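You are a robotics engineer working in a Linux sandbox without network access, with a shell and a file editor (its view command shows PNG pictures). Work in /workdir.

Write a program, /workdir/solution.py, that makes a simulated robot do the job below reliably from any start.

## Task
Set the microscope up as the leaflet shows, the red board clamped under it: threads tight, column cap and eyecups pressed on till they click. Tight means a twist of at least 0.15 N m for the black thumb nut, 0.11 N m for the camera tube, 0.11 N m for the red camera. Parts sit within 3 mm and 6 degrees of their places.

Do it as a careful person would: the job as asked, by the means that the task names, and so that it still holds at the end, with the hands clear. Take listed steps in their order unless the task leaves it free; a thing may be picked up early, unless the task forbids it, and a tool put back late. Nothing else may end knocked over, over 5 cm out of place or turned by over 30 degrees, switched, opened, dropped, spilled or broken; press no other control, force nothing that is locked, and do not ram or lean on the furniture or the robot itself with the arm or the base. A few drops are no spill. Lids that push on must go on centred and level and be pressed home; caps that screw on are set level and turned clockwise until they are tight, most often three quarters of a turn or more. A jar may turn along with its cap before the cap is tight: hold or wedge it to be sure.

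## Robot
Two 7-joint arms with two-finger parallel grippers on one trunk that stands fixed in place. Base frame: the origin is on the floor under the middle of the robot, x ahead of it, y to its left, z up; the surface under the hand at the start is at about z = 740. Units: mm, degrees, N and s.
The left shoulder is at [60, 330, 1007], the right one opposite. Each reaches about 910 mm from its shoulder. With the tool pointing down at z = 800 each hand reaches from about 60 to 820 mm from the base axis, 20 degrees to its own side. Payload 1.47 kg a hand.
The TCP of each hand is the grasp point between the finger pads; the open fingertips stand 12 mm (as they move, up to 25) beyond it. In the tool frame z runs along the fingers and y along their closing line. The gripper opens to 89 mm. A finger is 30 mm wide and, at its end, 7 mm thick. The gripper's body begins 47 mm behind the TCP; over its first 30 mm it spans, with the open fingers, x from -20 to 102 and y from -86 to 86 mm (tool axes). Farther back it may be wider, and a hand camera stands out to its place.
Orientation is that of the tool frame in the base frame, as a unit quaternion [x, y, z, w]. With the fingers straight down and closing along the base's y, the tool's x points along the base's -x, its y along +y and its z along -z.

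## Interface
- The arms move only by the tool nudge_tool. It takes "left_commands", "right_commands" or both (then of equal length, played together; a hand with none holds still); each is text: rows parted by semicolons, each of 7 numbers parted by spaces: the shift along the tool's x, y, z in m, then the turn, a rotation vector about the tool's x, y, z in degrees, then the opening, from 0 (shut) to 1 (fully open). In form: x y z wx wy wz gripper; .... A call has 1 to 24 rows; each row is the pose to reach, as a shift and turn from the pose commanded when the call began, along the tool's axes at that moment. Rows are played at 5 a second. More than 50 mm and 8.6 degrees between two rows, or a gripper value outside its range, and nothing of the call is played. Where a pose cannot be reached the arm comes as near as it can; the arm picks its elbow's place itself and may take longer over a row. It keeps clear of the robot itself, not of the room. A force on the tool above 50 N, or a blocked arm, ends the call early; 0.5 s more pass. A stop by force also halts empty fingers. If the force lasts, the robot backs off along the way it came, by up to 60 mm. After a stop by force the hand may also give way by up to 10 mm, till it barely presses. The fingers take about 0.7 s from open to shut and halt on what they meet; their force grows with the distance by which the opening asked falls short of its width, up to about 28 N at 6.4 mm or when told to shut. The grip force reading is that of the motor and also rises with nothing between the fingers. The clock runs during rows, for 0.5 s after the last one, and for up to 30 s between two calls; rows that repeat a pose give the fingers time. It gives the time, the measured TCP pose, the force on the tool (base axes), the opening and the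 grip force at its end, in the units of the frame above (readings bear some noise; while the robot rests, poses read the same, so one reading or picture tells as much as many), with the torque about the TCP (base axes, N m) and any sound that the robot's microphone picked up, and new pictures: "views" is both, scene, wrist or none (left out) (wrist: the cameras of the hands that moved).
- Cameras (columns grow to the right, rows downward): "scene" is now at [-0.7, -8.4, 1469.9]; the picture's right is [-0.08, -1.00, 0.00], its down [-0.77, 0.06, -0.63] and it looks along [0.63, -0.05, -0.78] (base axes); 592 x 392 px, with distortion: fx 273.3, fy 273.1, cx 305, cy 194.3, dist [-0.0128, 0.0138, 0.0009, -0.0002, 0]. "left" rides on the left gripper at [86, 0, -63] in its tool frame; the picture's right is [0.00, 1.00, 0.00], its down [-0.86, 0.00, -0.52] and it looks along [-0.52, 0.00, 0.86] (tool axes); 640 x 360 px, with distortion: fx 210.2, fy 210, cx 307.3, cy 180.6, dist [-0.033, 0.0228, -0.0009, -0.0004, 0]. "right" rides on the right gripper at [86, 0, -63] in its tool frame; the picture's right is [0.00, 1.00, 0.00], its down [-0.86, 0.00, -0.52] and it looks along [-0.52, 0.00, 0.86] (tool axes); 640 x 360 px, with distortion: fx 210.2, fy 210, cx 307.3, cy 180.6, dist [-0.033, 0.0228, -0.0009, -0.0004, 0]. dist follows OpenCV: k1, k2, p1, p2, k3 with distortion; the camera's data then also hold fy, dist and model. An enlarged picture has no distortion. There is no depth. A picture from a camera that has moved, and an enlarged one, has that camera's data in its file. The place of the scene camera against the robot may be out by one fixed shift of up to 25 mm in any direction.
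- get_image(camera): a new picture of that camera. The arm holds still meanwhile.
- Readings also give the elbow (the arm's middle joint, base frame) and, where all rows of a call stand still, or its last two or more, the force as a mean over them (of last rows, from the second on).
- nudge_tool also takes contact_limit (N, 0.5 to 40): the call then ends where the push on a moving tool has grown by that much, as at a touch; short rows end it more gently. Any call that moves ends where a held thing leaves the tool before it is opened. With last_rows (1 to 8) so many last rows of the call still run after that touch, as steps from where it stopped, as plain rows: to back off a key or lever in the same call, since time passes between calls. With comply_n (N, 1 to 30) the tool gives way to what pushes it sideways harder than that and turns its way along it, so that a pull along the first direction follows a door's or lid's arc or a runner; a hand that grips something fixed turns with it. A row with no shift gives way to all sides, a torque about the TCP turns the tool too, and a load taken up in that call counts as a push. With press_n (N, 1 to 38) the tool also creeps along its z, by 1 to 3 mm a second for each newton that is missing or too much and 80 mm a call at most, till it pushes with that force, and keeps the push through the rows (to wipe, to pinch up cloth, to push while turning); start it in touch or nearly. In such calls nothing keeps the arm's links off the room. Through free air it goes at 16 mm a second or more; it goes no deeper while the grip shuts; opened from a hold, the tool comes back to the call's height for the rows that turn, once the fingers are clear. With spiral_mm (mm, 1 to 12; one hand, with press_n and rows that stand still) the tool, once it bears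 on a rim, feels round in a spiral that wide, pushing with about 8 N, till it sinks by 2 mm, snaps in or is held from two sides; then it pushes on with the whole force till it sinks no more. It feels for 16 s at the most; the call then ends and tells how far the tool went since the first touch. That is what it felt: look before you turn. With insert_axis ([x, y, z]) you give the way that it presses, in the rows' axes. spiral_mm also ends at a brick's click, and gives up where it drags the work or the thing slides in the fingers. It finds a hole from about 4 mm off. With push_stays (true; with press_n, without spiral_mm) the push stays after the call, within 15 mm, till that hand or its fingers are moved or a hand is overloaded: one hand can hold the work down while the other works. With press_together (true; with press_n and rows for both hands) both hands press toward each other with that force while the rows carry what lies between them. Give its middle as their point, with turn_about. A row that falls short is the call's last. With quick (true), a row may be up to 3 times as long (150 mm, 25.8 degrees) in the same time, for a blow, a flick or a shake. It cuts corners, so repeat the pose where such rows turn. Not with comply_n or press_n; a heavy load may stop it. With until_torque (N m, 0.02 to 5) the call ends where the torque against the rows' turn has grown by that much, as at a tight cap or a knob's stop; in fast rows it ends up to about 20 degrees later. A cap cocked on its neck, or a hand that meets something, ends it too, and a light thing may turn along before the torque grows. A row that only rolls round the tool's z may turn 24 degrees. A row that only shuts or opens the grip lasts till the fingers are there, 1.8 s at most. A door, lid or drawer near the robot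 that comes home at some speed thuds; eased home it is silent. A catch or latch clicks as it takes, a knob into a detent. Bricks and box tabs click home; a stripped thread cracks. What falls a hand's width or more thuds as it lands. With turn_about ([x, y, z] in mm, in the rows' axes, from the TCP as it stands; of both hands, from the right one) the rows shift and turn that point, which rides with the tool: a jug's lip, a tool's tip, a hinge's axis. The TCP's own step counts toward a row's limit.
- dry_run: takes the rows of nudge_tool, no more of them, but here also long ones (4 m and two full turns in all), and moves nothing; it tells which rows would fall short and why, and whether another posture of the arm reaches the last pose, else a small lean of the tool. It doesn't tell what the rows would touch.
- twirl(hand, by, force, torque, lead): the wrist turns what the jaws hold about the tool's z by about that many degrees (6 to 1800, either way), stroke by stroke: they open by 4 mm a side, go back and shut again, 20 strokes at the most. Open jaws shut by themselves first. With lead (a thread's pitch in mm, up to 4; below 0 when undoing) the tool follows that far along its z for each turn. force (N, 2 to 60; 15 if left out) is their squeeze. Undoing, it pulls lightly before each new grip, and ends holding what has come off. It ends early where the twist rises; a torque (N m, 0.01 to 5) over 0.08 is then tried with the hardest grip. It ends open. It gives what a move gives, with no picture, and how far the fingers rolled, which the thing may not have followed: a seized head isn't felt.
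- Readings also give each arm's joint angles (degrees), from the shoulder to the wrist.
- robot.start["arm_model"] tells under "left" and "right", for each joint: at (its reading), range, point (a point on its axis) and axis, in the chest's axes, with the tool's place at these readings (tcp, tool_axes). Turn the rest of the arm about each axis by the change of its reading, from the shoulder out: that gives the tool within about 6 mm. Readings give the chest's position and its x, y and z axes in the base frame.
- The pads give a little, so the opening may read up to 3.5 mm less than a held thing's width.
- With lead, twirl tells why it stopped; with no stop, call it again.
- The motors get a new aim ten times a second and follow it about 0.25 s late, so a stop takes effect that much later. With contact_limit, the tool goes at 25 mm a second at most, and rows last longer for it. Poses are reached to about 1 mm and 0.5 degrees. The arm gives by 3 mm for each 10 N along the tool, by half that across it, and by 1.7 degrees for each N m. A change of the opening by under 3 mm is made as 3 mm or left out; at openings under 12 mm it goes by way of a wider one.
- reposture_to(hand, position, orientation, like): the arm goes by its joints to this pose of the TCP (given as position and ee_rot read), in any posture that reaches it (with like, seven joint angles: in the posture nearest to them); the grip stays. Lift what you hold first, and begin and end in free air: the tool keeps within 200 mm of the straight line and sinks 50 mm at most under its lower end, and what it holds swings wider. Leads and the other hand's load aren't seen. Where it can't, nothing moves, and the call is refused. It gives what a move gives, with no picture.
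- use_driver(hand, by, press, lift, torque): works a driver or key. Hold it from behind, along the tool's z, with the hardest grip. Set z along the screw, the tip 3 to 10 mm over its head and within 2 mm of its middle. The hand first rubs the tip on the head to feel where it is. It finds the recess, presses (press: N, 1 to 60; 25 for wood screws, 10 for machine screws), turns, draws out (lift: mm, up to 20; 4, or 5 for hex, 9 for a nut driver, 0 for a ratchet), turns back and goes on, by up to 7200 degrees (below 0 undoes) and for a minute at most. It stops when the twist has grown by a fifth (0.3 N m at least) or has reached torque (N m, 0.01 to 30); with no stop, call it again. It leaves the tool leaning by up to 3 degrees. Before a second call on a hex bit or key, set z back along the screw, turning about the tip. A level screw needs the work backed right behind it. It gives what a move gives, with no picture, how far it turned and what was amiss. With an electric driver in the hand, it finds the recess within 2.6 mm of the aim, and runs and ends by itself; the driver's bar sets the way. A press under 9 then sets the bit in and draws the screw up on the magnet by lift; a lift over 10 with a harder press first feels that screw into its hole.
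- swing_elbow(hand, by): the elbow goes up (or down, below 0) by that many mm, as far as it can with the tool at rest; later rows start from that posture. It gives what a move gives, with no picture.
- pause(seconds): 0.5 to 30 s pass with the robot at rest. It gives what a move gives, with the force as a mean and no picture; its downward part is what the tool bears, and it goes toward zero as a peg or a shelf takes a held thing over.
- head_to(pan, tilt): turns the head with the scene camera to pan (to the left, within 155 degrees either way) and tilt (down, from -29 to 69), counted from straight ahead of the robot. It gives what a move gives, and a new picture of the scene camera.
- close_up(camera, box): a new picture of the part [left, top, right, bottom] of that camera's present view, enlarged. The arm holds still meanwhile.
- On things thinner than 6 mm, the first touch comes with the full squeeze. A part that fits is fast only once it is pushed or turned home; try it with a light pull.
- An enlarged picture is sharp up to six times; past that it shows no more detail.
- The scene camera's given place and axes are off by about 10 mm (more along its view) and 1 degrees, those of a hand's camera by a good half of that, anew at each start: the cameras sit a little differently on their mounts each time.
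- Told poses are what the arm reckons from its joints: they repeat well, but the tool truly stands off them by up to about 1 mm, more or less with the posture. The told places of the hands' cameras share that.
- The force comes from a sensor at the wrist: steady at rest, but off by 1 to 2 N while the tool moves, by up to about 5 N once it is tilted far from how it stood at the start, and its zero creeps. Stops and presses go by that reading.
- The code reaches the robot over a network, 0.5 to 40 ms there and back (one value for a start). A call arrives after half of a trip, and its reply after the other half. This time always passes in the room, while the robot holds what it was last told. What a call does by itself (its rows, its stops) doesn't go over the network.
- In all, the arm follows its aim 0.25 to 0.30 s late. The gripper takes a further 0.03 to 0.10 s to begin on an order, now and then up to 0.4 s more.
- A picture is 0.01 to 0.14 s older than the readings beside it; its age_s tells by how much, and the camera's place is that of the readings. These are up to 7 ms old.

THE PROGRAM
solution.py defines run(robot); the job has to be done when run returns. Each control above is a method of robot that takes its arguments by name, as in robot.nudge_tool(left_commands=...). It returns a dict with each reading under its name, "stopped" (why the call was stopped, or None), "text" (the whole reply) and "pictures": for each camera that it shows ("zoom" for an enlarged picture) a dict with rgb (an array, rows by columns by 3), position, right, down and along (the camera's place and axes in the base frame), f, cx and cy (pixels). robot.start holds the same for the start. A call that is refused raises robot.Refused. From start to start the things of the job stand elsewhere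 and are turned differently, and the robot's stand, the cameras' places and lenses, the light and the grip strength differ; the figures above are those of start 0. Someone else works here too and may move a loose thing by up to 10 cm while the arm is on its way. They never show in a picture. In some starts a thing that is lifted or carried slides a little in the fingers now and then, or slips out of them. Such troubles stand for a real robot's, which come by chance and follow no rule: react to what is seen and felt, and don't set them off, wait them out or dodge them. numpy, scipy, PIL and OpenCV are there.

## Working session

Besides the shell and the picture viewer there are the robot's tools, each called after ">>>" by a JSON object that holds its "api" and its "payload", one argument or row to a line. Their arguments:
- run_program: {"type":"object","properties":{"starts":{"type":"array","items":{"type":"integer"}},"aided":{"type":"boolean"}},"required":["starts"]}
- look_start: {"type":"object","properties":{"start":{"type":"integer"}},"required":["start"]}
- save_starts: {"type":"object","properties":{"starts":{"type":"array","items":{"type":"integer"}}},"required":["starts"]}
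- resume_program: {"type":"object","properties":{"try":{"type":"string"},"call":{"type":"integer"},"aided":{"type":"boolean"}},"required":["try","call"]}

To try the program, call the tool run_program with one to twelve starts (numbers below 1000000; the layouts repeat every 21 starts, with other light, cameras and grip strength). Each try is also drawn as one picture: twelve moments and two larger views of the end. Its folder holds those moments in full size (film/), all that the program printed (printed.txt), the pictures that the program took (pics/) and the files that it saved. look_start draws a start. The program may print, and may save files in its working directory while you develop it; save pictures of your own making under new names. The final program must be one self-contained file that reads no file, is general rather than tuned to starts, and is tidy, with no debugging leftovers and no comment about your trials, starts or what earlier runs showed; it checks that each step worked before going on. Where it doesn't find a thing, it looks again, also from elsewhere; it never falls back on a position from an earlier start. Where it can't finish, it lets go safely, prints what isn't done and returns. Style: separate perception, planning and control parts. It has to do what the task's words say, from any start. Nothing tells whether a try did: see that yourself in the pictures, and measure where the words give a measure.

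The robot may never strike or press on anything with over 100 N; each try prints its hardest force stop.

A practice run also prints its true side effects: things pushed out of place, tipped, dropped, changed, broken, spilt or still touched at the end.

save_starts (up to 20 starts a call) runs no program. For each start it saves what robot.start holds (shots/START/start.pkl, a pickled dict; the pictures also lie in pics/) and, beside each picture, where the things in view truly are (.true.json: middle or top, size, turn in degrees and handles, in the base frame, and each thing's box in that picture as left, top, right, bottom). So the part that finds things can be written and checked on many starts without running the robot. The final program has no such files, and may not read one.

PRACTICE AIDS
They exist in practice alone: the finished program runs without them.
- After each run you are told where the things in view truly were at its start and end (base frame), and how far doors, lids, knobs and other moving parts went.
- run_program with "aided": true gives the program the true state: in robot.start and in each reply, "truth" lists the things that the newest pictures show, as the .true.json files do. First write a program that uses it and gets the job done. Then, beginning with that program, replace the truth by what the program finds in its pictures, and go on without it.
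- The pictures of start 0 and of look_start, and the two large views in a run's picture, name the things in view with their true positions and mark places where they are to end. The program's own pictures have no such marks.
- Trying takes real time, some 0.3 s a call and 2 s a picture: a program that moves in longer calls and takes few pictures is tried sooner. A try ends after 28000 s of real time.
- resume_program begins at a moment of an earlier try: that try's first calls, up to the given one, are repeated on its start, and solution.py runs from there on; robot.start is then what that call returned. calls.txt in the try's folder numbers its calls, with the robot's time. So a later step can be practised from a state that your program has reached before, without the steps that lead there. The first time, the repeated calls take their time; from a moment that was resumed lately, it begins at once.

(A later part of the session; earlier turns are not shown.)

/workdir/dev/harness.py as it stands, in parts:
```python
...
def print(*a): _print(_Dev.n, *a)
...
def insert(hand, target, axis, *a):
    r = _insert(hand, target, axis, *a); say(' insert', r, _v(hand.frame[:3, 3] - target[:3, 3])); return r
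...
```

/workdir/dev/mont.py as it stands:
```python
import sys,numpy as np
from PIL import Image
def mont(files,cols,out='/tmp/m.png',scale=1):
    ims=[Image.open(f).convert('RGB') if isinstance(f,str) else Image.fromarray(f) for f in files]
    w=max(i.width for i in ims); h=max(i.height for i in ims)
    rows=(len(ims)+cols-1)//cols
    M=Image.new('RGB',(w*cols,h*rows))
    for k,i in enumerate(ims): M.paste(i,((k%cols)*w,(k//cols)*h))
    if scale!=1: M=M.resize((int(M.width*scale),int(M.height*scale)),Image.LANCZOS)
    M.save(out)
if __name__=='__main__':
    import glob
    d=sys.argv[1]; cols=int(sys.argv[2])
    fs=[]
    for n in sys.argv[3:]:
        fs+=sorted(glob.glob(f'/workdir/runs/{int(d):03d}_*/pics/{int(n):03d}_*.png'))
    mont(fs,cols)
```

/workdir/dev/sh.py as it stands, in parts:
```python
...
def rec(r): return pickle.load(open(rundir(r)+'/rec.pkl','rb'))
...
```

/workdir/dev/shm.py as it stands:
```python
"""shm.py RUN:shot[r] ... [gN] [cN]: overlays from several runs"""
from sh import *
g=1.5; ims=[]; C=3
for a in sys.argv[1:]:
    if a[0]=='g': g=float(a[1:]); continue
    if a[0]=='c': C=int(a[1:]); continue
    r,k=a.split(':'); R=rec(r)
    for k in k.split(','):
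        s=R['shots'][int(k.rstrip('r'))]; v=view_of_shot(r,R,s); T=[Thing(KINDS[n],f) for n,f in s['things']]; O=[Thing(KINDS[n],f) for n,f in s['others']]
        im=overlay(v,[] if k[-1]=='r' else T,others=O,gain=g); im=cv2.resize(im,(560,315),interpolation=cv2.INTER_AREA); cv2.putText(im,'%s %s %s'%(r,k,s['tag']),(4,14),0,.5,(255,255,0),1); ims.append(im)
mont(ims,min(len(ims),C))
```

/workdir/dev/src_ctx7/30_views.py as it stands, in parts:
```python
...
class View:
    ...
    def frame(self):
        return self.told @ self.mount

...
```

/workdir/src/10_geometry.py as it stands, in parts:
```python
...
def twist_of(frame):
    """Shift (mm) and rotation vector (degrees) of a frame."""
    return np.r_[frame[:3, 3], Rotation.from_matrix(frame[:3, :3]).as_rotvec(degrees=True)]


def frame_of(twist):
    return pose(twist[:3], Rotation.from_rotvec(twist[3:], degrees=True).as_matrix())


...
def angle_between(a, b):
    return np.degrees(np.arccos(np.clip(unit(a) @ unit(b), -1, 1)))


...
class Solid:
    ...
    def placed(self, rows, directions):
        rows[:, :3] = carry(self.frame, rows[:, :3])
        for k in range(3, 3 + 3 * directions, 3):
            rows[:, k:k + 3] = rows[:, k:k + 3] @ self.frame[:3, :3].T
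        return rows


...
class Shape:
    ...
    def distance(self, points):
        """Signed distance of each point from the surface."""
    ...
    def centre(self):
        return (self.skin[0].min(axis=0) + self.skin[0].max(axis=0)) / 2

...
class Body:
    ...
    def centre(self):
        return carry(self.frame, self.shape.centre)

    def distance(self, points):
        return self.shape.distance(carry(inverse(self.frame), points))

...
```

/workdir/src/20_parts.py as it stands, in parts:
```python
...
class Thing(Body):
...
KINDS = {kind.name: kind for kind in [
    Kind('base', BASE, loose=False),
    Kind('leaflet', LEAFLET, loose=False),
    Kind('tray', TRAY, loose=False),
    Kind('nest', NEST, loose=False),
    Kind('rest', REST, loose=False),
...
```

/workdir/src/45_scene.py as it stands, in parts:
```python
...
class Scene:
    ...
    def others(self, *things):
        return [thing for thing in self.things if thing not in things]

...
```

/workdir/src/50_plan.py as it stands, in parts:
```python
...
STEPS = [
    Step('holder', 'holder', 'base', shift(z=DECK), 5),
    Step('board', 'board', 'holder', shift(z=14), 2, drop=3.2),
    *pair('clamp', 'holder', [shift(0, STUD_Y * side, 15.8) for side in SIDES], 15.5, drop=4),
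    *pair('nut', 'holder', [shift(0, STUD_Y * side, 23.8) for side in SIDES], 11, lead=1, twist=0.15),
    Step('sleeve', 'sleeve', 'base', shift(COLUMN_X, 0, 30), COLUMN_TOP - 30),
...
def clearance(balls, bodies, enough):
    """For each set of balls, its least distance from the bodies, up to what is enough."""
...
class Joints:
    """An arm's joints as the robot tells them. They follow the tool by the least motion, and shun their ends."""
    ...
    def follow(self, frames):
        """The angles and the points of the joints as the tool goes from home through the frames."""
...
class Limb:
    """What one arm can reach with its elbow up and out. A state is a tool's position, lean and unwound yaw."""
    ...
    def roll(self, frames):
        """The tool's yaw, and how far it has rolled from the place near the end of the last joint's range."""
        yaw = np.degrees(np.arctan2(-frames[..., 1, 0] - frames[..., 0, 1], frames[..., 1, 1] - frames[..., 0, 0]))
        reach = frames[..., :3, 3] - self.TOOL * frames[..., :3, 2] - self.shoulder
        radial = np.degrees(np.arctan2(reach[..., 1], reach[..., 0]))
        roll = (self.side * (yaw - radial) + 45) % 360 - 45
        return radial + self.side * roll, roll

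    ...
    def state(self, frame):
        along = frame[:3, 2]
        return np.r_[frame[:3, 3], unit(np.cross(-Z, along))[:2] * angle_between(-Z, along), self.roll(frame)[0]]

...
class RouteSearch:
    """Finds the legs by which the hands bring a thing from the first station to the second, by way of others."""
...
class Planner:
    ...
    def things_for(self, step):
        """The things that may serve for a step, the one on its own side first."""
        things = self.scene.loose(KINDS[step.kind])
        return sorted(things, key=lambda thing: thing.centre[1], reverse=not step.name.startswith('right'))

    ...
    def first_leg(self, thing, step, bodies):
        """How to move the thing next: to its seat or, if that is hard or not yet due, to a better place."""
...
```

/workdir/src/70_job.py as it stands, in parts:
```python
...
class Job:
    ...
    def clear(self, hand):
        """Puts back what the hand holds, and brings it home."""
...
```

```bash
cd /workdir/runs; awk '/^== right nut/,0' 020_start11/log.txt | head -36 | cut -c1-230; echo; awk '/^== right nut/,0' 020_start5/log.txt | head -72 | cut -c1-210 | grep -v "nudge .2[0-9]"
```

```text
== right nut  call 264  real 949s
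 plan 10.5s nut right w24 g7/0.9 (431,-236,741 l14 r17 o38)>(601,16,784 l7 r60 o31)
  #265 t482 nudge r10 p(459.0 -256.9 908.5) F(-0.8 1.3 0.0) T(-0.19 -0.13 0.03) w88.8 g0  
 refit nut True (433.0 -237.1 746.5) tilt 0.0 d (0.8 0.3 -1.0) a7.3 q(0.56 0.70 0.68) shot 56
  #267 t483 nudge r3 p(437.7 -237.6 835.8) F(-1.0 1.1 0.2) T(-0.18 -0.15 0.03) w38.1 g0  
 refit nut True (433.5 -237.9 746.5) tilt 0.0 d (0.6 -0.8 0.0) a0.0 q(0.59 0.67) shot 57
  #269 t485 nudge r2 p(433.4 -237.3 806.8) F(-1.0 1.4 0.0) T(-0.20 -0.16 0.03) w38.1 g0  
  #270 t488 nudge r12 p(429.4 -237.0 771.0) F(-1.1 1.3 0.0) T(-0.19 -0.16 0.03) w38.1 g0 {'contact_limit': 6} 
  #271 t489 nudge r1 p(429.4 -237.0 771.1) F(-1.0 1.2 0.2) T(-0.18 -0.16 0.02) w24.0 g28  
  #272 t491 nudge r9 p(428.7 -237.2 811.5) F(-1.1 1.3 -0.2) T(-0.21 -0.15 0.03) w24.0 g28 {'contact_limit': 18} 
  #273 t496 nudge r17 p(597.3 19.9 851.2) F(-1.6 1.3 -0.3) T(-0.19 -0.24 0.01) w24.0 g28  
 held True (-0.7 0.0 0.5 0.0 2.2 0.0) q(0.72) shot 58
 stand True base (601.7 60.2 739.9 -0.0 0.0 0.1) q(0.49) shot 60
 placed holder (-0.1 -0.1 -0.0 -0.4 0.1 -0.8) q(0.51) shot 61
  #276 t498 nudge r2 p(597.7 19.5 832.5) F(-1.0 1.4 0.2) T(-0.21 -0.16 0.02) w24.0 g28  
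  #277 t500 nudge r14 p(598.0 19.4 822.3) F(-0.5 1.0 -2.9) T(-0.29 -0.16 0.02) w24.0 g28 {'contact_limit': 5} stopped in row 8 (right hand): TOUCH
 lower left 6.2
 insert True (0.6 -0.5 6.2)
 !! TROUBLE it is no longer on its thread
 screw None idle (0.01 -0.02) calls 277-281 strokes 1 angle 0 went (0.0 -0.0 -0.2) twists 0 0 0 F (1 0 0) (1 0 0)
  #282 t508 nudge r1 p(598.7 19.8 824.7) F(-0.9 1.5 0.1) T(-0.23 -0.13 0.02) w10.0 g0  
  #283 t511 nudge r5 p(602.3 17.7 874.3) F(-0.9 1.2 0.0) T(-0.19 -0.14 0.01) w10.0 g0 {'contact_limit': 15} 
  #284 t515 nudge r16 p(298.2 -477.1 1062.1) F(-0.7 1.4 0.1) T(-0.21 -0.10 -0.01) w10.0 g0  
  #285 t516 repos r1 p(300.0 -480.2 1060.2) F(-0.8 1.4 0.2) T(-0.22 -0.12 0.01) w10.0 g0  
  #286 t521 nudge l24 p(405.5 585.3 1054.1) F(0.1 -0.5 -0.6) T(0.07 0.02 -0.01) w88.3 g0  
  #287 t525 nudge l16 p(476.0 655.1 1051.1) F(0.0 0.0 -0.5) T(0.00 0.00 0.00) w88.3 g0  
  #289 t530 nudge l24 p(475.3 523.0 1049.7) F(0.1 0.1 0.0) T(0.01 0.00 0.00) w88.3 g0  
  #290 t535 nudge l24 p(476.2 392.2 1049.3) F(0.3 -0.3 -0.6) T(0.06 0.04 -0.01) w88.3 g0  
  #291 t537 nudge l4 p(476.4 369.4 1050.4) F(0.4 0.0 -0.6) T(0.01 0.04 0.01) w88.3 g0  
  #293 t539 nudge l6 p(476.7 160.6 1049.6) F(0.4 0.3 0.2) T(-0.01 0.05 -0.02) w88.3 g0  
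  #295 t540 nudge l5 p(645.8 160.0 1050.1) F(0.2 -0.1 -0.1) T(0.01 0.03 0.01) w88.3 g0  
  #297 t543 nudge l6 p(645.0 368.4 1050.2) F(0.1 -0.2 -0.3) T(0.04 0.02 0.00) w88.3 g0  
  #299 t547 nudge l14 p(299.9 479.9 1058.5) F(-0.2 -0.3 -0.4) T(0.06 -0.04 -0.01) w88.3 g0  
  #300 t548 repos l1 p(301.0 479.8 1059.4) F(0.2 -0.1 -0.3) T(0.04 0.02 0.00) w88.3 g0  
  #301 t553 nudge r24 p(406.1 -584.5 1054.2) F(-0.6 1.1 -0.1) T(-0.16 -0.10 0.00) w88.8 g0  
  #302 t557 nudge r16 p(475.5 -655.2 1049.7) F(-1.5 1.2 -0.2) T(-0.19 -0.20 -0.01) w88.8 g0  

== right nut  call 301  real 1122s
 plan 26.6s nut right w24 g7/5.6 (442,-359,740 l8 r-8 o38)>(465,75,740 l7 r32 o38)
  #302 t595 nudge r11 p(412.0 -360.1 910.4) F(0.2 0.0 0.0) T(0.02 0.04 0.00) w88.8 g0  
 refit nut True (441.9 -358.5 746.5) tilt 0.0 d (-0.5 0.7 0.0) a0.0 q(0.51 0.37 0.45 0.42 0.39 0.39 0.40 0.51 0.41) shot 78
  #304 t596 nudge r3 p(421.7 -358.8 835.6) F(0.4 -0.2 0.6) T(0.04 0.07 0.01) w37.5 g0  
 refit nut True (441.8 -358.5 746.5) tilt 0.0 d (-0.1 -0.1 -0.0) a0.0 q(0.42 0.43 0.38 0.38 0.39 0.37 0.41 0.40 0.41) shot 79
  #306 t598 nudge r2 p(426.1 -359.7 805.4) F(0.1 -0.1 0.3) T(0.02 0.03 0.00) w37.5 g0  
  #307 t601 nudge r13 p(431.3 -359.3 770.7) F(-0.4 -1.2 4.2) T(0.14 0.03 0.02) w37.5 g0 {'contact_limit': 6} 
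  #308 t602 nudge r1 p(430.4 -359.1 769.7) F(0.2 -0.2 0.3) T(0.04 0.04 0.00) w23.7 g28  
  #309 t604 nudge r9 p(430.3 -359.0 810.1) F(0.1 -0.1 -0.1) T(0.02 0.03 0.00) w23.7 g27 {'contact_limit': 18} 
 held True (-1.4 -0.1 0.4 0.0 -0.7 0.0) q(0.37 0.42 0.34 0.15 0.16 0.07 0.08 0.08) shot 80
  #312 t612 nudge r3 p(453.1 71.7 783.1) F(0.1 -0.3 0.1) T(0.05 0.03 0.01) w23.7 g28  
  #313 t616 nudge r14 p(452.7 71.5 769.6) F(0.1 -0.3 0.5) T(0.05 0.02 0.01) w23.7 g28 {'contact_limit': 5} stopped in row 14 (right hand): TOUCH
 lower left -0.3
  #314 t617 nudge r1 p(452.7 71.5 769.6) F(0.1 -0.3 0.2) T(0.05 0.02 0.01) w38.4 g0  
  #315 t619 nudge r7 p(440.4 68.0 869.1) F(0.1 0.0 0.2) T(0.00 0.04 0.00) w38.4 g0  
  #316 t623 nudge r15 p(299.3 -477.5 1061.9) F(0.2 -0.1 0.2) T(0.02 0.03 0.00) w38.4 g0  
  #317 t625 repos r1 p(300.1 -480.0 1060.3) F(-0.1 -0.2 0.4) T(0.03 0.00 0.00) w38.4 g0  
 plan 20.2s nut left w24 g0/0.3 (465,75,740 l0 r47 o38)>(601,16,783 l0 r135 o31)
  #318 t636 nudge l12 p(464.7 74.7 910.3) F(0.4 -1.5 0.4) T(0.20 0.08 0.01) w88.8 g0  
 refit nut True (463.8 71.9 746.5) tilt 0.0 d (-1.2 -3.1 -0.0) a0.0 q(0.50 0.49) shot 81
  #320 t637 nudge l3 p(464.0 71.8 835.0) F(0.3 -1.3 0.3) T(0.17 0.06 0.01) w37.5 g0  
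 refit nut True (463.8 73.7 746.5) tilt 0.0 d (0.0 1.8 0.0) a0.0 q(0.26 0.24 0.32 0.32 0.29 0.27 0.34 0.41 0.44) shot 82
  #322 t638 nudge l1 p(463.1 73.5 804.9) F(0.8 -1.0 0.2) T(0.14 0.14 0.00) w37.5 g0  
  #323 t641 nudge l12 p(464.4 74.2 770.5) F(0.3 -0.9 0.3) T(0.12 0.06 0.02) w37.5 g0 {'contact_limit': 6} 
  #324 t642 nudge l1 p(464.4 74.2 770.5) F(0.3 -0.9 0.2) T(0.13 0.07 0.02) w23.2 g28  
  #325 t644 nudge l8 p(464.0 73.8 810.9) F(0.4 -0.8 0.0) T(0.09 0.08 0.02) w23.2 g28 {'contact_limit': 18} 
  #326 t649 nudge l17 p(602.0 16.0 848.6) F(0.8 -1.1 0.2) T(0.14 0.15 0.01) w23.2 g28  
 held True (2.1 0.1 -2.3 -0.0 -4.0 -0.0) q(0.26 0.33 0.28 0.26 0.24 0.07 0.11 0.16) shot 83
 stand True base (602.1 59.6 739.9 -0.0 -0.0 0.1) q(0.53) shot 85
 placed holder (-0.2 -0.2 -0.1 -0.1 0.5 -0.2) q(0.46) shot 86
  #329 t652 nudge l2 p(602.0 19.3 828.3) F(0.2 -1.4 0.2) T(0.19 0.05 0.02) w23.2 g28  
  #330 t653 nudge l14 p(601.9 19.1 825.6) F(0.8 -0.6 0.7) T(0.06 0.11 0.02) w23.2 g28 {'contact_limit': 5} stopped in row 5 (left hand): TOUCH
 lower left 13.8
  #331 t654 nudge l1 p(601.9 19.2 825.6) F(0.6 -0.8 0.5) T(0.08 0.11 0.01) w23.2 g28  
  #332 t671 nudge l3 p(605.8 23.8 823.0) F(-2.6 0.0 10.6) T(0.05 0.14 0.00) w23.2 g28 {'press_n': 10, 'spiral_mm': 4} the left tool went since the first touch: [4.0, 4.9, -2.4]
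  #333 t672 nudge l3 p(605.9 23.8 822.9) F(1.3 -3.2 4.9) T(-0.02 0.02 0.05) w23.2 g28  
  #334 t673 nudge l3 p(605.8 23.8 822.9) F(1.4 -2.6 4.0) T(0.02 0.01 0.04) w23.2 g28  
  #335 t675 nudge l3 p(605.4 23.9 823.2) F(1.9 -3.0 1.6) T(0.03 -0.01 0.05) w23.2 g28  
  #336 t675 nudge l1 p(605.3 24.0 823.3) F(1.4 -2.8 1.8) T(0.04 0.00 0.04) w23.2 g28  
  #337 t692 nudge l3 p(608.0 23.9 821.6) F(0.4 -0.8 9.3) T(0.04 0.10 0.02) w23.2 g28 {'press_n': 10, 'spiral_mm': 4} the left tool went since the first touch: [2.5, -0.2, -1.4]
  #338 t694 nudge l3 p(608.0 23.8 821.6) F(3.6 -2.6 4.5) T(0.03 -0.01 0.05) w23.2 g28  
  #339 t695 nudge l3 p(608.1 23.8 821.6) F(2.5 -2.3 3.8) T(0.03 0.01 0.04) w23.2 g28  
  #340 t696 nudge l3 p(608.1 23.7 821.6) F(2.7 -1.5 2.8) T(0.09 0.00 0.04) w23.2 g28  
  #341 t697 nudge l1 p(608.1 23.7 821.6) F(2.7 -1.3 2.9) T(0.06 0.01 0.04) w23.2 g28  
  #342 t714 nudge l3 p(611.1 22.2 819.2) F(-0.2 1.8 7.6) T(0.09 0.15 -0.01) w23.2 g28 {'press_n': 10, 'spiral_mm': 4} the left tool went since the first touch: [2.9, -1.5, -2.5]
  #343 t715 nudge l3 p(610.9 22.2 819.3) F(2.5 0.2 4.0) T(0.08 0.00 0.03) w23.2 g28  
  #344 t716 nudge l3 p(610.9 22.3 819.3) F(2.5 -1.1 2.6) T(0.06 -0.02 0.04) w23.2 g28  
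 insert True (9.3 3.6 7.4)
 !! TROUBLE it is no longer on its thread
 screw None idle (0.02 0.02) calls 344-348 strokes 1 angle 0 went (-0.0 0.0 -0.2) twists 0 0 0 F (-4 -8 6) (-4 -8 6)
  #349 t727 nudge l1 p(606.9 19.5 818.1) F(-0.1 -0.7 0.0) T(0.09 0.01 0.02) w14.7 g0  
  #350 t729 nudge l5 p(608.6 27.3 867.3) F(-0.1 -0.3 0.2) T(0.04 0.02 0.01) w14.7 g0 {'contact_limit': 15} 
  #351 t733 nudge l15 p(299.4 478.8 1062.2) F(0.0 -0.5 0.3) T(0.08 0.01 0.02) w14.7 g0  
  #352 t738 repos l1 p(299.4 480.1 1060.3) F(-0.1 -0.8 0.3) T(0.11 0.01 0.02) w14.7 g0  
  #353 t740 nudge l7 p(546.6 469.7 1049.2) F(0.0 -0.4 0.6) T(0.06 0.02 0.02) w88.8 g0  
  #355 t742 nudge l6 p(545.8 259.4 1048.5) F(0.4 -0.4 0.3) T(0.05 0.08 0.02) w88.8 g0  
  #357 t743 nudge l6 p(545.4 50.5 1049.0) F(0.2 -0.5 0.4) T(0.07 0.03 0.02) w88.8 g0  
  #359 t745 nudge l5 p(714.2 124.1 1049.8) F(-0.2 -1.0 0.4) T(0.11 0.00 0.03) w88.8 g0  
  #361 t747 nudge l4 p(714.3 260.5 1049.9) F(-0.2 -0.6 0.5) T(0.06 0.02 0.02) w88.8 g0  
  #363 t749 nudge l6 p(715.1 468.4 1050.2) F(-0.2 -0.9 0.4) T(0.12 0.00 0.04) w88.8 g0  
  #365 t753 nudge l11 p(300.4 480.3 1060.3) F(-0.1 -0.7 0.1) T(0.08 0.00 0.02) w88.8 g0  
  #366 t754 repos l1 p(300.3 480.4 1060.4) F(-0.3 -0.7 0.4) T(0.10 -0.03 0.02) w88.8 g0  
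  #367 t756 nudge r7 p(545.8 -520.0 1050.2) F(-0.2 -0.3 0.4) T(0.06 -0.01 0.00) w88.8 g0  
  #369 t758 nudge r6 p(546.8 -300.7 1049.1) F(0.0 -0.6 0.5) T(0.09 -0.01 0.00) w88.8 g0  
  #371 t760 nudge r6 p(546.3 -81.2 1049.8) F(-0.2 -0.5 0.3) T(0.07 -0.03 0.00) w88.8 g0  
  #373 t763 nudge r5 p(714.3 -129.0 1050.0) F(0.1 -0.5 0.3) T(0.08 0.03 0.01) w88.8 g0  
  #375 t764 nudge r5 p(715.2 -299.6 1050.0) F(0.3 -0.5 0.1) T(0.08 0.06 0.01) w88.8 g0  
  #377 t767 nudge r6 p(715.3 -518.8 1050.2) F(0.0 -0.5 0.0) T(0.08 0.01 0.01) w88.8 g0  
  #379 t770 nudge r11 p(300.1 -479.3 1060.4) F(0.0 -0.6 0.4) T(0.10 0.00 0.00) w88.8 g0  
  #380 t772 repos r1 p(299.5 -480.3 1060.6) F(-0.1 -0.3 0.4) T(0.06 -0.01 0.00) w88.8 g0  
```

```bash
cd /workdir/dev; export OMP_NUM_THREADS=1 OPENBLAS_NUM_THREADS=1; python3 shm.py 020_start5:78,79,80,81,82,83 020_start11:56,57,58 g1.5 c3
```

```text
(no output)
```

View /tmp/m.png

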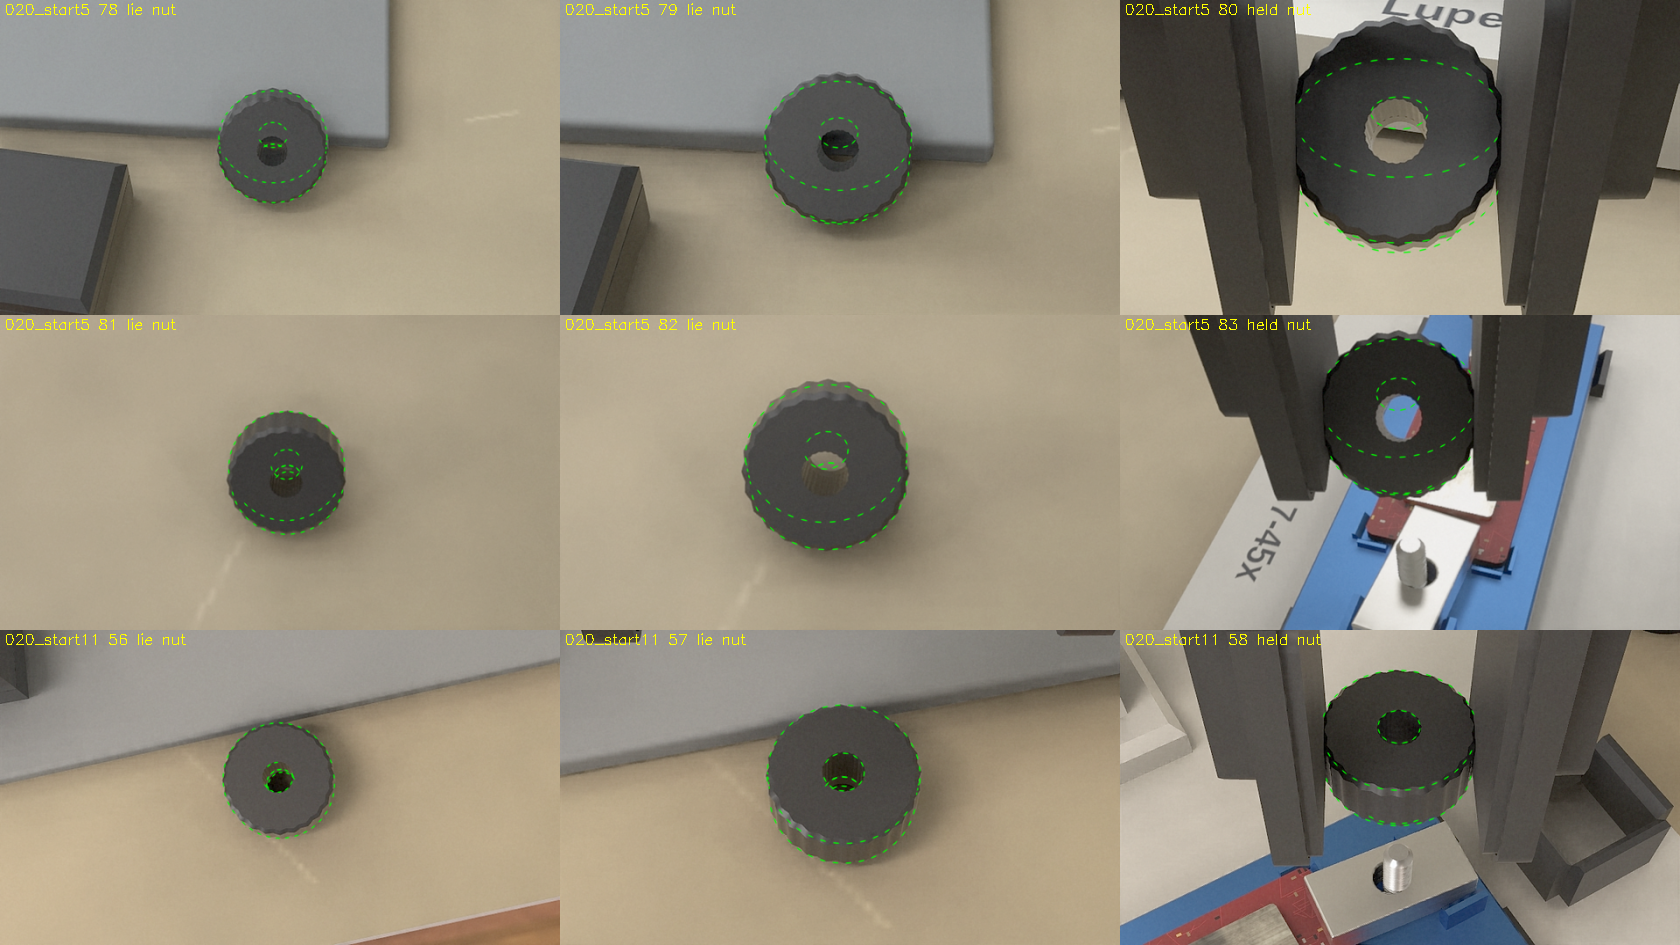

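```bash
cd /workdir/dev; cat > rr.py <<'EOF'
"""rr.py RUN from to: raw replies"""
import sys,glob,pickle,numpy as np
R=pickle.load(open(glob.glob('/workdir/runs/%s'%sys.argv[1])[0]+'/rec.pkl','rb')); n0=R['resumed']['n'] if R['resumed'] else 0
for n in range(int(sys.argv[2]),int(sys.argv[3])+1):
    name,k,r=R['replies'][n-1-n0]
    if isinstance(r,str): print(n,'REFUSED',r); continue
    h=k.get('hand') or ('left' if 'left_commands' in k else 'right' if 'right_commands' in k else None)
    if not h: continue
    ex=[l for l in r['text'].split('\n') if l and not l.startswith(('left_','right_','time','chest','head pan')) and 'joints allow' not in l]
    print(n,h[0],k.get(h+'_commands','').count(';')+1,r[h+'_position'],'F',r[h+'_wrist_force'],'T',r[h+'_ft_torque'],'w',r[h+'_grip_width'],{a:b for a,b in k.items() if 'commands' not in a and a not in('hand','position','orientation','like','insert_axis')} or '',' | '.join(ex)[:150])
EOF
python3 rr.py 020_start11 276 282; echo; python3 rr.py 020_start11 138 146; cd ../runs; grep -B7 "TROUBLE it slipped" 020_start0/log.txt 020_start6/log.txt 020_start10/log.txt | grep -E "left the tool|TROUBLE" | cut -c1-260
```

```text
276 r 2 [597.7, 19.5, 832.5] F [-1.0, 1.4, 0.2] T [-0.21, -0.16, 0.02] w 24.0  
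277 r 14 [598.0, 19.4, 822.3] F [-0.5, 1.0, -2.9] T [-0.29, -0.16, 0.02] w 24.0 {'contact_limit': 5} stopped in row 8 (right hand): the force on the tool changed by as much as was asked; the commanded pose now lies on the row's line, as far along as t
278 r 11 [604.4, 21.7, 824.4] F [-0.8, 1.3, 0.2] T [-0.22, -0.15, -0.02] w 24.0 {'until_torque': 0.15} 
279 r 1 [604.3, 21.7, 824.4] F [-0.9, 1.2, 0.0] T [-0.18, -0.14, -0.02] w 30.8  
280 r 11 [598.3, 19.5, 824.3] F [-0.9, 1.5, 0.8] T [-0.23, -0.15, 0.02] w 30.8  
281 r 1 [598.5, 19.5, 823.6] F [-0.9, 1.5, 0.1] T [-0.22, -0.15, 0.02] w 0.0  
282 r 1 [598.7, 19.8, 824.7] F [-0.9, 1.5, 0.1] T [-0.23, -0.13, 0.02] w 10.0  

138 l 2 [599.6, 105.3, 831.5] F [0.1, -0.3, -0.6] T [0.06, 0.01, 0.0] w 24.0  
139 l 14 [601.1, 105.3, 820.9] F [0.6, -0.1, -0.6] T [0.0, 0.02, 0.01] w 24.0 {'contact_limit': 5} stopped in row 8 (left hand): the force on the tool changed by as much as was asked; the commanded pose now lies on the row's line, as far along as th
140 l 11 [601.6, 104.8, 820.8] F [0.7, -1.0, -0.6] T [0.07, 0.05, -0.01] w 24.0 {'until_torque': 0.15} 
141 l 1 [601.5, 104.9, 820.8] F [-0.1, 0.0, -1.0] T [0.02, -0.02, -0.02] w 30.8  
142 l 11 [600.5, 105.8, 820.2] F [0.1, -0.7, -0.7] T [0.12, 0.01, 0.0] w 30.8  
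143 l 1 [600.8, 106.1, 820.4] F [1.0, -0.4, -0.9] T [0.06, 0.06, -0.01] w 24.0  
144 l 11 [602.2, 105.0, 820.2] F [1.5, -1.4, -1.2] T [0.14, 0.07, 0.01] w 24.0 {'until_torque': 0.1} 
145 l 1 [602.1, 105.0, 820.1] F [0.6, -0.5, -1.3] T [0.1, 0.07, 0.01] w 30.8  
146 l 11 [600.6, 105.2, 821.0] F [0.4, -0.2, -0.5] T [0.06, 0.05, 0.0] w 30.8  
020_start0/log.txt-  #297 t584 nudge r24 p(525.3 -388.4 921.6) F(-0.2 0.0 -0.1) T(0.00 -0.05 0.01) w0.0 g22  heard: thud | stopped in row 19 (right hand): the held thing left the tool; the commanded pose is now the measured one
020_start0/log.txt: !! TROUBLE it slipped out of the fingers
020_start0/log.txt-  #340 t679 nudge r19 p(532.1 -337.4 925.7) F(0.2 -0.2 -0.8) T(0.02 0.02 0.00) w0.0 g23  heard: thud | stopped in row 8 (right hand): the held thing left the tool; the commanded pose is now the measured one
020_start0/log.txt: !! TROUBLE it slipped out of the fingers
020_start0/log.txt-  #633 t1321 nudge l19 p(724.3 100.7 1034.5) F(-0.9 1.0 2.0) T(-0.13 0.00 -0.04) w0.0 g22  heard: thud | stopped in row 8 (left hand): the held thing left the tool; the commanded pose is now the measured one
020_start0/log.txt: !! TROUBLE it slipped out of the fingers
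020_start0/log.txt-  #754 t1604 nudge l24 p(602.5 168.4 956.2) F(-0.9 1.0 1.3) T(-0.12 -0.03 -0.02) w0.0 g22  stopped in row 12 (left hand): the held thing left the tool; the commanded pose is now the measured one
020_start0/log.txt: !! TROUBLE it slipped out of the fingers
020_start6/log.txt-  #280 t505 nudge r24 p(530.3 -394.4 925.7) F(-0.1 0.4 -0.3) T(-0.08 -0.02 0.00) w0.0 g20  heard: thud | stopped in row 9 (right hand): the held thing left the tool; the commanded pose is now the measured one
020_start6/log.txt: !! TROUBLE it slipped out of the fingers
020_start10/log.txt-  #75 t167 nudge r16 p(648.6 -261.7 915.2) F(-0.3 -0.6 0.1) T(0.07 -0.04 0.01) w0.0 g22  heard: thud | stopped in row 5 (right hand): the held thing left the tool; the commanded pose is now the measured one
020_start10/log.txt: !! TROUBLE it slipped out of the fingers
020_start10/log.txt-  #497 t907 nudge l15 p(754.5 152.5 985.4) F(-0.5 0.0 0.5) T(-0.01 0.02 0.01) w0.0 g22  stopped in row 4 (left hand): the held thing left the tool; the commanded pose is now the measured one
020_start10/log.txt: !! TROUBLE it slipped out of the fingers
020_start10/log.txt-  #688 t1312 nudge l14 p(683.3 149.4 984.3) F(0.1 -0.1 0.0) T(0.00 0.04 0.02) w0.0 g22  stopped in row 4 (left hand): the held thing left the tool; the commanded pose is now the measured one
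020_start10/log.txt: !! TROUBLE it slipped out of the fingers
```

```bash
cd /workdir/runs; awk '/^  #380 /,0' 020_start5/log.txt | grep -vE "nudge .[0-9]+ p\([0-9. -]* 10[45][0-9]\.|mounts" | cut -c1-190 | head -70
```

```text
  #380 t772 repos r1 p(299.5 -480.3 1060.6) F(-0.1 -0.3 0.4) T(0.06 -0.01 0.00) w88.8 g0  
 stand True base (602.4 59.0 739.8 -0.0 0.0 0.1) q(0.49) shot 98
 survey 4s True 24 leaflet(961 -237 870) t0; tray(517 -239 749) t0; rest(747 455 749) t0; nest(564 279 752) t0; sleeve(892 304 795) t0; cap(417 -309 748) t0; arm(825 484 777) t9; tube(803 30
 plan 43.4s nut None
 plan 38.1s nut None
 plan 49.8s nut None
 plan 86.0s nut None
  #381 t806 nudge l16 p(635.2 -0.6 854.8) F(0.0 -0.7 0.4) T(0.09 0.04 0.03) w88.8 g0  
 refit nut True (655.3 19.3 759.3) tilt 0.0 d (0.8 2.9 0.5) a0.0 q(0.57 0.56) shot 111
  #384 t811 repos l1 p(301.0 480.4 1060.0) F(-0.2 -0.8 0.3) T(0.11 -0.01 0.02) w88.8 g0  
 plan 125.3s nut None
 plan 89.9s nut None
 plan 84.8s nut None
 plan 85.2s nut None
 !! TROUBLE it is not found, or no hand can take it
  #397 t858 nudge l11 p(301.1 479.9 1060.5) F(-0.4 -0.7 0.1) T(0.09 -0.03 0.03) w88.8 g0  
  #398 t859 repos l1 p(300.3 479.9 1060.3) F(-0.4 -0.6 0.1) T(0.08 -0.03 0.02) w88.8 g0  
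  #412 t875 repos r1 p(300.3 -479.4 1060.1) F(0.0 -0.5 0.4) T(0.09 -0.01 -0.01) w88.8 g0  
 stand True base (602.8 59.2 739.9 -0.0 0.0 -0.1) q(0.45) shot 123
 survey 8s True 24 leaflet(961 -237 870) t0; tray(517 -239 749) t0; rest(747 455 749) t0; nest(564 279 752) t0; sleeve(892 304 795) t0; cap(417 -309 748) t0; arm(825 484 777) t9; tube(803 30
 plan 50.8s nut left w24 g7/0.6 (654,16,760 l8 r207 o38)>(602,15,783 l8 r132 o31)
  #413 t896 nudge l19 p(632.9 17.2 929.4) F(-0.2 -0.7 0.6) T(0.10 0.00 0.03) w88.8 g0  
 refit nut True (654.2 15.9 766.5) tilt 0.0 d (-0.1 -0.3 -0.0) a0.0 q(0.63 0.53) shot 136
  #415 t897 nudge l3 p(642.2 16.8 855.0) F(-0.1 -1.0 0.3) T(0.14 0.01 0.05) w37.5 g0  
 refit nut True (654.2 17.0 766.5) tilt 0.0 d (0.1 1.1 -0.0) a0.0 q(0.54 0.43 0.43 0.33 0.44 0.32 0.35 0.34 0.49) shot 137
  #417 t899 nudge l2 p(646.5 17.2 825.3) F(-0.3 -0.7 0.5) T(0.09 -0.01 0.03) w37.5 g0  
  #418 t902 nudge l12 p(650.9 17.1 790.0) F(-0.3 -0.5 0.3) T(0.06 -0.01 0.03) w37.5 g0 {'contact_limit': 6} 
  #419 t903 nudge l1 p(650.8 17.1 790.1) F(-0.3 -0.4 0.3) T(0.05 -0.01 0.03) w23.9 g28  
  #420 t905 nudge l8 p(650.8 16.4 830.0) F(-0.3 -0.3 0.6) T(0.04 0.00 0.02) w23.9 g28 {'contact_limit': 18} 
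  #421 t910 nudge l12 p(602.2 18.1 850.0) F(-0.4 -0.9 0.5) T(0.14 -0.03 0.03) w23.9 g28  
 held True (-1.1 -0.1 3.6 0.0 -0.4 -0.0) q(0.33 0.45 0.39 0.50 0.33 0.30 0.13 0.12) shot 138
 stand True base (602.6 60.4 739.9 -0.0 0.0 -0.0) q(0.46) shot 140
 placed holder (-0.4 0.3 -0.6 0.3 0.7 0.3) q(0.29) shot 141
  #424 t912 nudge l2 p(602.5 19.0 836.0) F(-0.6 -0.7 0.6) T(0.11 -0.05 0.04) w23.9 g27  
  #425 t916 nudge l14 p(602.4 18.8 820.6) F(-0.6 -1.0 0.9) T(0.10 -0.15 0.03) w23.9 g28 {'contact_limit': 5} stopped in row 14 (left hand): TOUCH
 lower left 1.3
 insert True (0.1 -0.4 1.2)
 !! TROUBLE it is no longer on its thread
 screw None idle (0.06 0.03) calls 425-527 strokes 24 angle 0 went (0.4 0.5 -4.5) twists 0 0 0 3 0 2 0 1 1 -2 -0 0 3 3 -1 3 -2 -1 3 -2 -2 -1 2 -2 2 -9 10 13 19 5 10 15 F (-1 -0 -0) (-3 -1 2)
  #528 t1110 nudge l1 p(602.2 18.0 819.3) F(-0.7 -0.3 0.0) T(0.04 -0.08 0.05) w23.7 g0  
  #529 t1112 nudge l5 p(601.0 25.6 865.4) F(-1.2 -0.3 0.1) T(0.04 -0.14 0.06) w23.7 g0 {'contact_limit': 15} 
  #530 t1116 nudge l15 p(300.3 480.0 1061.0) F(-0.7 -0.4 -0.1) T(0.05 -0.09 0.03) w23.7 g0  
  #531 t1117 repos l1 p(300.0 480.1 1060.3) F(-0.7 -0.7 0.2) T(0.10 -0.08 0.03) w23.7 g0  
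  #546 t1150 repos l1 p(300.1 480.2 1059.5) F(-0.8 -0.5 0.0) T(0.07 -0.10 0.04) w88.3 g0  
  #560 t1182 nudge r14 p(300.6 -479.9 1060.1) F(-0.1 -0.5 0.6) T(0.09 -0.01 0.00) w88.8 g0  
  #561 t1183 repos r1 p(300.6 -479.9 1060.0) F(-0.1 -0.7 0.5) T(0.11 -0.01 0.00) w88.8 g0  
 stand True base (602.6 60.1 740.0 0.0 0.0 0.2) q(0.46) shot 151
 survey 19s True 24 leaflet(961 -237 870) t0; tray(517 -239 749) t0; rest(747 455 749) t0; nest(564 279 752) t0; sleeve(892 304 795) t0; cap(417 -309 748) t0; arm(825 484 777) t9; tube(803 3
 plan 23.8s nut left w24 g0/0.3 (602,15,783 l0 r119 o38)>(602,16,783 l1 r120 o31)
  #562 t1199 nudge l15 p(603.3 14.6 915.6) F(-0.7 -0.1 0.5) T(0.01 -0.11 0.04) w37.5 g0  
 refit nut True (603.3 14.6 788.5) tilt 0.0 d (0.8 -0.9 -1.7) a0.5 q(0.58 0.56) shot 162
  #564 t1200 nudge l2 p(602.8 14.6 877.3) F(-0.6 -0.5 0.5) T(0.07 -0.07 0.04) w37.5 g0  
 refit nut True (602.4 14.8 787.3) tilt 0.0 d (-0.9 0.3 -1.2) a0.0 q(0.43 0.42 0.46 0.28 0.34 0.41 0.36 0.26 0.53) shot 163
  #566 t1202 nudge l2 p(602.6 14.8 846.4) F(-0.9 -0.3 0.2) T(0.05 -0.11 0.03) w37.5 g0  
  #567 t1205 nudge l12 p(602.0 14.3 810.6) F(-0.8 -0.3 0.0) T(0.04 -0.09 0.04) w37.5 g0 {'contact_limit': 6} 
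  #568 t1206 nudge l1 p(602.1 14.4 810.6) F(-0.5 -0.3 0.6) T(0.05 -0.07 0.05) w23.7 g28  
  #569 t1208 nudge l8 p(602.8 14.9 848.8) F(-1.1 -0.3 -3.0) T(-0.07 -0.14 0.03) w23.7 g28 {'contact_limit': 18} 
  #570 t1209 nudge l1 p(603.8 16.1 852.7) F(-0.6 -0.6 -2.5) T(-0.04 -0.06 0.04) w23.7 g28  
 held True (-0.2 -0.1 0.5 0.0 -0.4 0.0) q(0.28 0.32 0.27 0.26 0.23 0.15 0.19 0.12) shot 164
 stand True base (602.1 60.2 739.9 0.0 0.0 -0.0) q(0.35 0.35 0.35) shot 166
 placed holder (0.2 0.8 -24.1 -0.2 0.2 -0.2) q(0.01) shot 167
  #573 t1213 nudge l6 p(604.2 8.3 918.3) F(-0.9 -0.5 -2.8) T(-0.04 -0.12 0.04) w23.7 g28  
  #574 t1217 nudge l14 p(603.0 7.9 867.0) F(-0.8 -0.4 -2.8) T(-0.06 -0.09 0.04) w23.7 g28 {'contact_limit': 5} 
 lower left -25.4
 insert True (-0.1 -0.3 -9.9)
 !! TROUBLE it is no longer on its thread
 screw None idle (0.11 0.11) calls 574-579 strokes 1 angle 0 went (0.0 -0.0 0.0) twists 0 0 0 F (-1 -0 2) (-1 -0 2)
  #580 t1227 nudge l1 p(602.6 7.8 866.5) F(-0.9 -0.3 0.2) T(0.03 -0.11 0.04) w9.9 g0  
  #581 REFUSED nudge_tool -1.50409 is not a number from -1.5 to 1.5
 !! TROUBLE a move was refused: -1.50409 is not a number from -1.5 to 1.5
```

View /workdir/runs/020_start5/film.png

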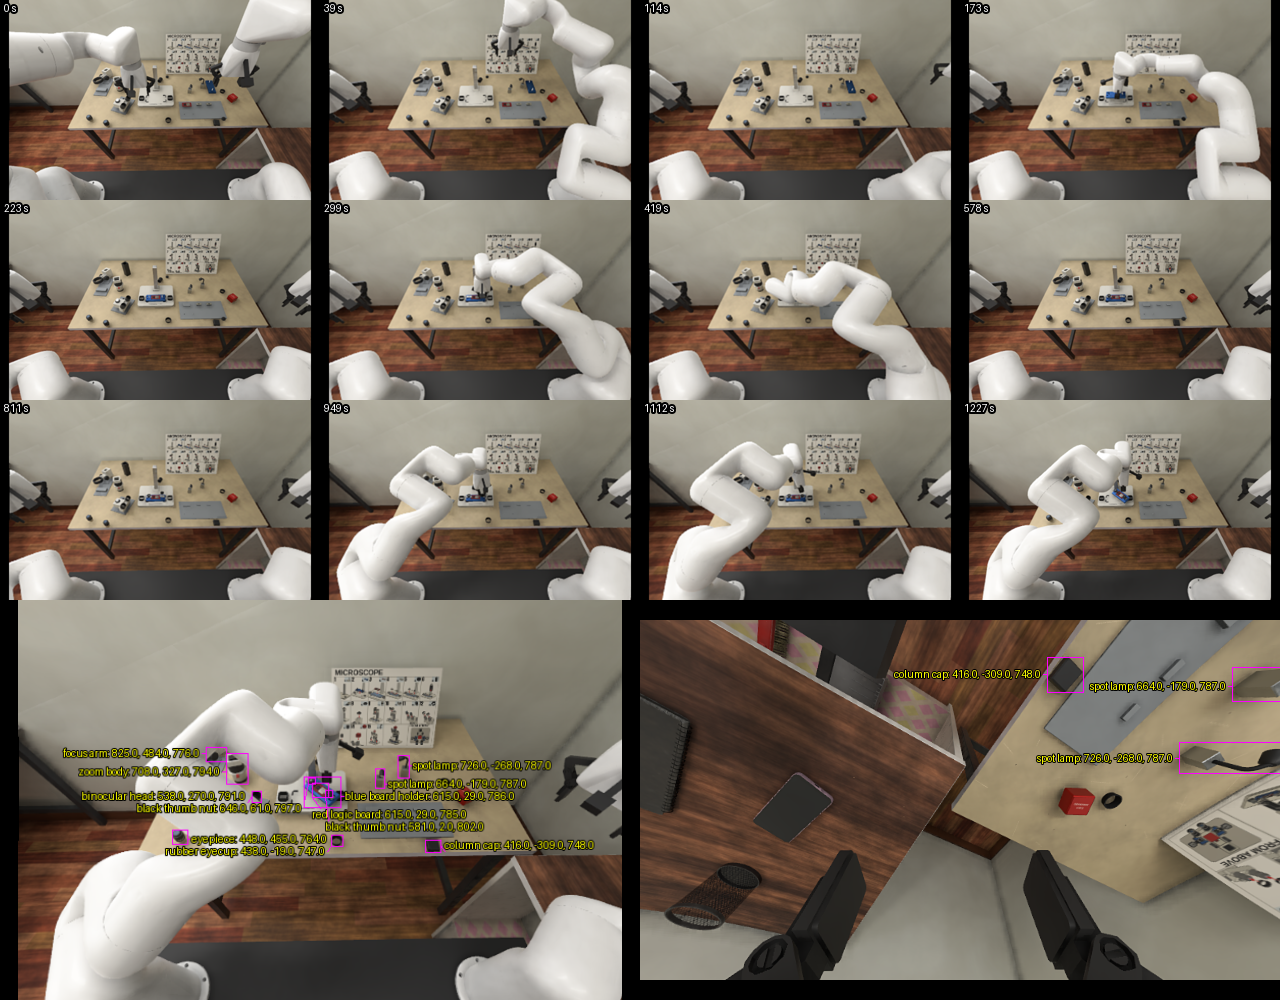

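```bash
cd /workdir/dev; cat p3.py | head -40; cat > p4.py <<'EOF'
"""p4.py RUN STEP [shot]: replays the planning of a step with the scene of a state or of a survey shot"""
from sh import *
import lib, collections
def world(r,step,shot=None):
    R=rec(r); st=R['states'][step]; sc=Scene(); sc.outline=np.array(st['outline'])
    sc.things=[Thing(KINDS[n],np.array(f)) for n,f in st['things']]; sc.placed={k:sc.things[i] for k,i in st['placed'].items()}
    if shot is not None:
        s=R['shots'][shot]; T=[Thing(KINDS[n],f) for n,f in s['things']+s['others']]
        sc.placed={k:min((t for t in T if t.kind is p.kind),key=lambda t:np.linalg.norm(t.centre-p.centre)) for k,p in sc.placed.items()}; sc.things=T
    for t in sc.things: t.frame=frame_of(twist_of(t.frame))
    S=R['start']; limbs=[Limb(n,Joints(S['arm_model'][n],S['chest position'])) for n in ('left','right')]
    return sc,Planner(limbs,sc),[s for s in STEPS if s.name==step][0]
def desc(l):
    def v(x):
        s=l.limb.state(x.tool); return '(%d,%d,%d l%d r%d o%d)'%(*x.frame[:3,3],np.hypot(*s[3:5]),l.limb.roll(x.tool)[1],x.opening)
    return '%s w%d g%d/%.1f %s>%s'%(l.limb.name,l.grasp.width,angle_between(l.grasp.tool[:3,2],-Z),l.grasp.cost,v(l.pick),v(l.put))
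def trace(verbose=True):
    why=[]; ow=lib.find_way; oc=Limb.copes; op=Planner.passable; orr=RouteSearch.route
    def fw(*a):
        r=ow(*a); why.append('way' if r is not None else 'NOWAY'); return r
    def cp(s,frames,bodies):
        r=oc(s,frames,bodies)
        if not r:
            A,P=(np.array(t) for t in zip(*s.joints.follow(frames))); sp=np.minimum(A-s.joints.low,s.joints.high-A); i,j=np.unravel_index(sp.argmin(),sp.shape)
            fa=np.insert(np.linspace(P[:,4],P[:,3],7,axis=1),3,55,axis=2)
            why.append('spare %.0f j%d=%.0f @%.0f%% j6min %.0f clear %.0f room %.0f'%(sp.min(),j+1,A[i,j],100*i/len(A),A[:,5].min(),clearance(fa,bodies,30).min(),clearance(fa,s.UNSEEN_ROOM,30).min()))
        return r
    def ps(s,leg,b):
        why.clear(); t=time.time(); r=op(s,leg,b)
        if verbose: print('   ','ok ' if r else 'BAD',desc(leg),' '.join(why),'%.1fs'%(time.time()-t),flush=True)
        return r
    def rt(s,*a):
        t=time.time(); print('  route',s.kind.name,len(s.stations),'stations; holds at source',np.isfinite(s.costs[0]).sum(),'goal',np.isfinite(s.costs[1]).sum(),flush=True); r=orr(s,*a); print('  ->%.1f'%r[0],r[1] and desc(r[1]),'visits',len(s.visits),'left at source',np.isfinite(s.costs[0]).sum(),'%.0fs'%(time.time()-t),flush=True); return r
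    lib.find_way=fw; Limb.copes=cp; Planner.passable=ps; RouteSearch.route=rt
if __name__=='__main__':
    sc,P,step=world(sys.argv[1],sys.argv[2],int(sys.argv[3]) if len(sys.argv)>3 else None); trace()
    for t in P.things_for(step)[:1]:
        print(t.kind.name,t.centre,'tilt',angle_between(t.frame[:3,2],Z),'near',[(o.kind.name,o.centre.round()) for o in sc.others(t) if o.distance([t.centre])[0]<110])
        P.first_leg(t,step,sc.others(t))
EOF
export OMP_NUM_THREADS=1 OPENBLAS_NUM_THREADS=1; (python3 p4.py 020_start4 holder > /tmp/o1.txt 2>&1 &  python3 p4.py 020_start8 "right clamp" > /tmp/o2.txt 2>&1; wait); cut -c1-200 /tmp/o1.txt | head -40; cut -c1-200 /tmp/o2.txt | head -50; grep -E "plan|refit" ../runs/020_start4/log.txt | head -8 | cut -c1-150;  awk '/^== right clamp/,0' ../runs/020_start8/log.txt | grep -E "plan|refit" | head -8 | cut -c1-150
```

```text
from p2 import *
from sh import rec
R=rec('018_start8'); s=[x for x in R['shots'] if x['tag']=='lie board'][-1]
sc=Scene(); th=Thing(KINDS['board'],s['things'][0][1]); sc.things=[Thing(KINDS[n],f) for n,f in s['others']]+[th]; sc.outline=np.array(R['states']['board']['outline'])
sc.placed={k:[t for t in sc.things if t.kind.name==k][0] for k in ('base','holder')}
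print(twist_of(inverse(sc.placed['base'].frame)@th.frame),th.frame[:3,3],twist_of(sc.placed['base'].frame),twist_of(sc.placed['holder'].frame))
why(sc,th,lying_station(th),sc.others(th))
th.frame=sc.placed['holder'].frame@shift(4,0,14)
why(sc,th,lying_station(th),sc.others(th))
holder [ 827.92 -122.43  757.5 ] tilt 5.559371206803255e-05 near [('base', array([ 637., -141.,  849.]))]
  route holder 2 stations; holds at source 165 goal 152
  ->inf None visits 0 left at source 165 0s
  route holder 10 stations; holds at source 165 goal 152
    ok  right w6 g49/7.3 (827,-122,740 l50 r101 o20)>(465,-200,740 l49 r51 o20) way way way 2.7s
    ok  right w52 g7/1.0 (465,-200,740 l7 r72 o66)>(601,-140,759 l7 r105 o59) way way way 1.8s
  ->25.6 right w6 g49/7.3 (827,-122,740 l50 r101 o20)>(465,-200,740 l49 r51 o20) visits 209 left at source 27 6s
clamp [ 860.76 -448.21  757.  ] tilt 2.8585484098696695e-05 near [('leaflet', array([ 949., -200.,  870.])), ('cap', array([ 766., -431.,  748.]))]
  route clamp 2 stations; holds at source 46 goal 33
  ->inf None visits 0 left at source 46 0s
  route clamp 50 stations; holds at source 46 goal 33
  ->inf None visits 0 left at source 46 0s
 plan 45.8s holder right w6 g49/7.3 (827,-122,740 l50 r101 o20)>(465,-200,740 l49 r51 o20)
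 refit holder True (828.9 -121.8 757.5) tilt 0.0 d (1.0 0.7 -0.0) a0.1 q(0.79 0.55) shot 12
 plan 24.0s holder None
 plan 22.5s holder None
 plan 23.9s holder None
 plan 28.8s holder None
 plan 23.9s holder None
 plan 33.2s holder None
 plan 2.3s clamp None
 plan 2.1s clamp None
 plan 2.6s clamp None
 plan 2.9s clamp None
 refit clamp True (865.3 -446.1 757.0) tilt 0.0 d (4.6 2.1 0.0) a1.0 q(0.05 0.33 0.16 0.18 0.23 0.09 0.13 0.15 0.49) shot 62
 plan 1.7s clamp None
 plan 2.9s clamp None
 plan 2.9s clamp None
```

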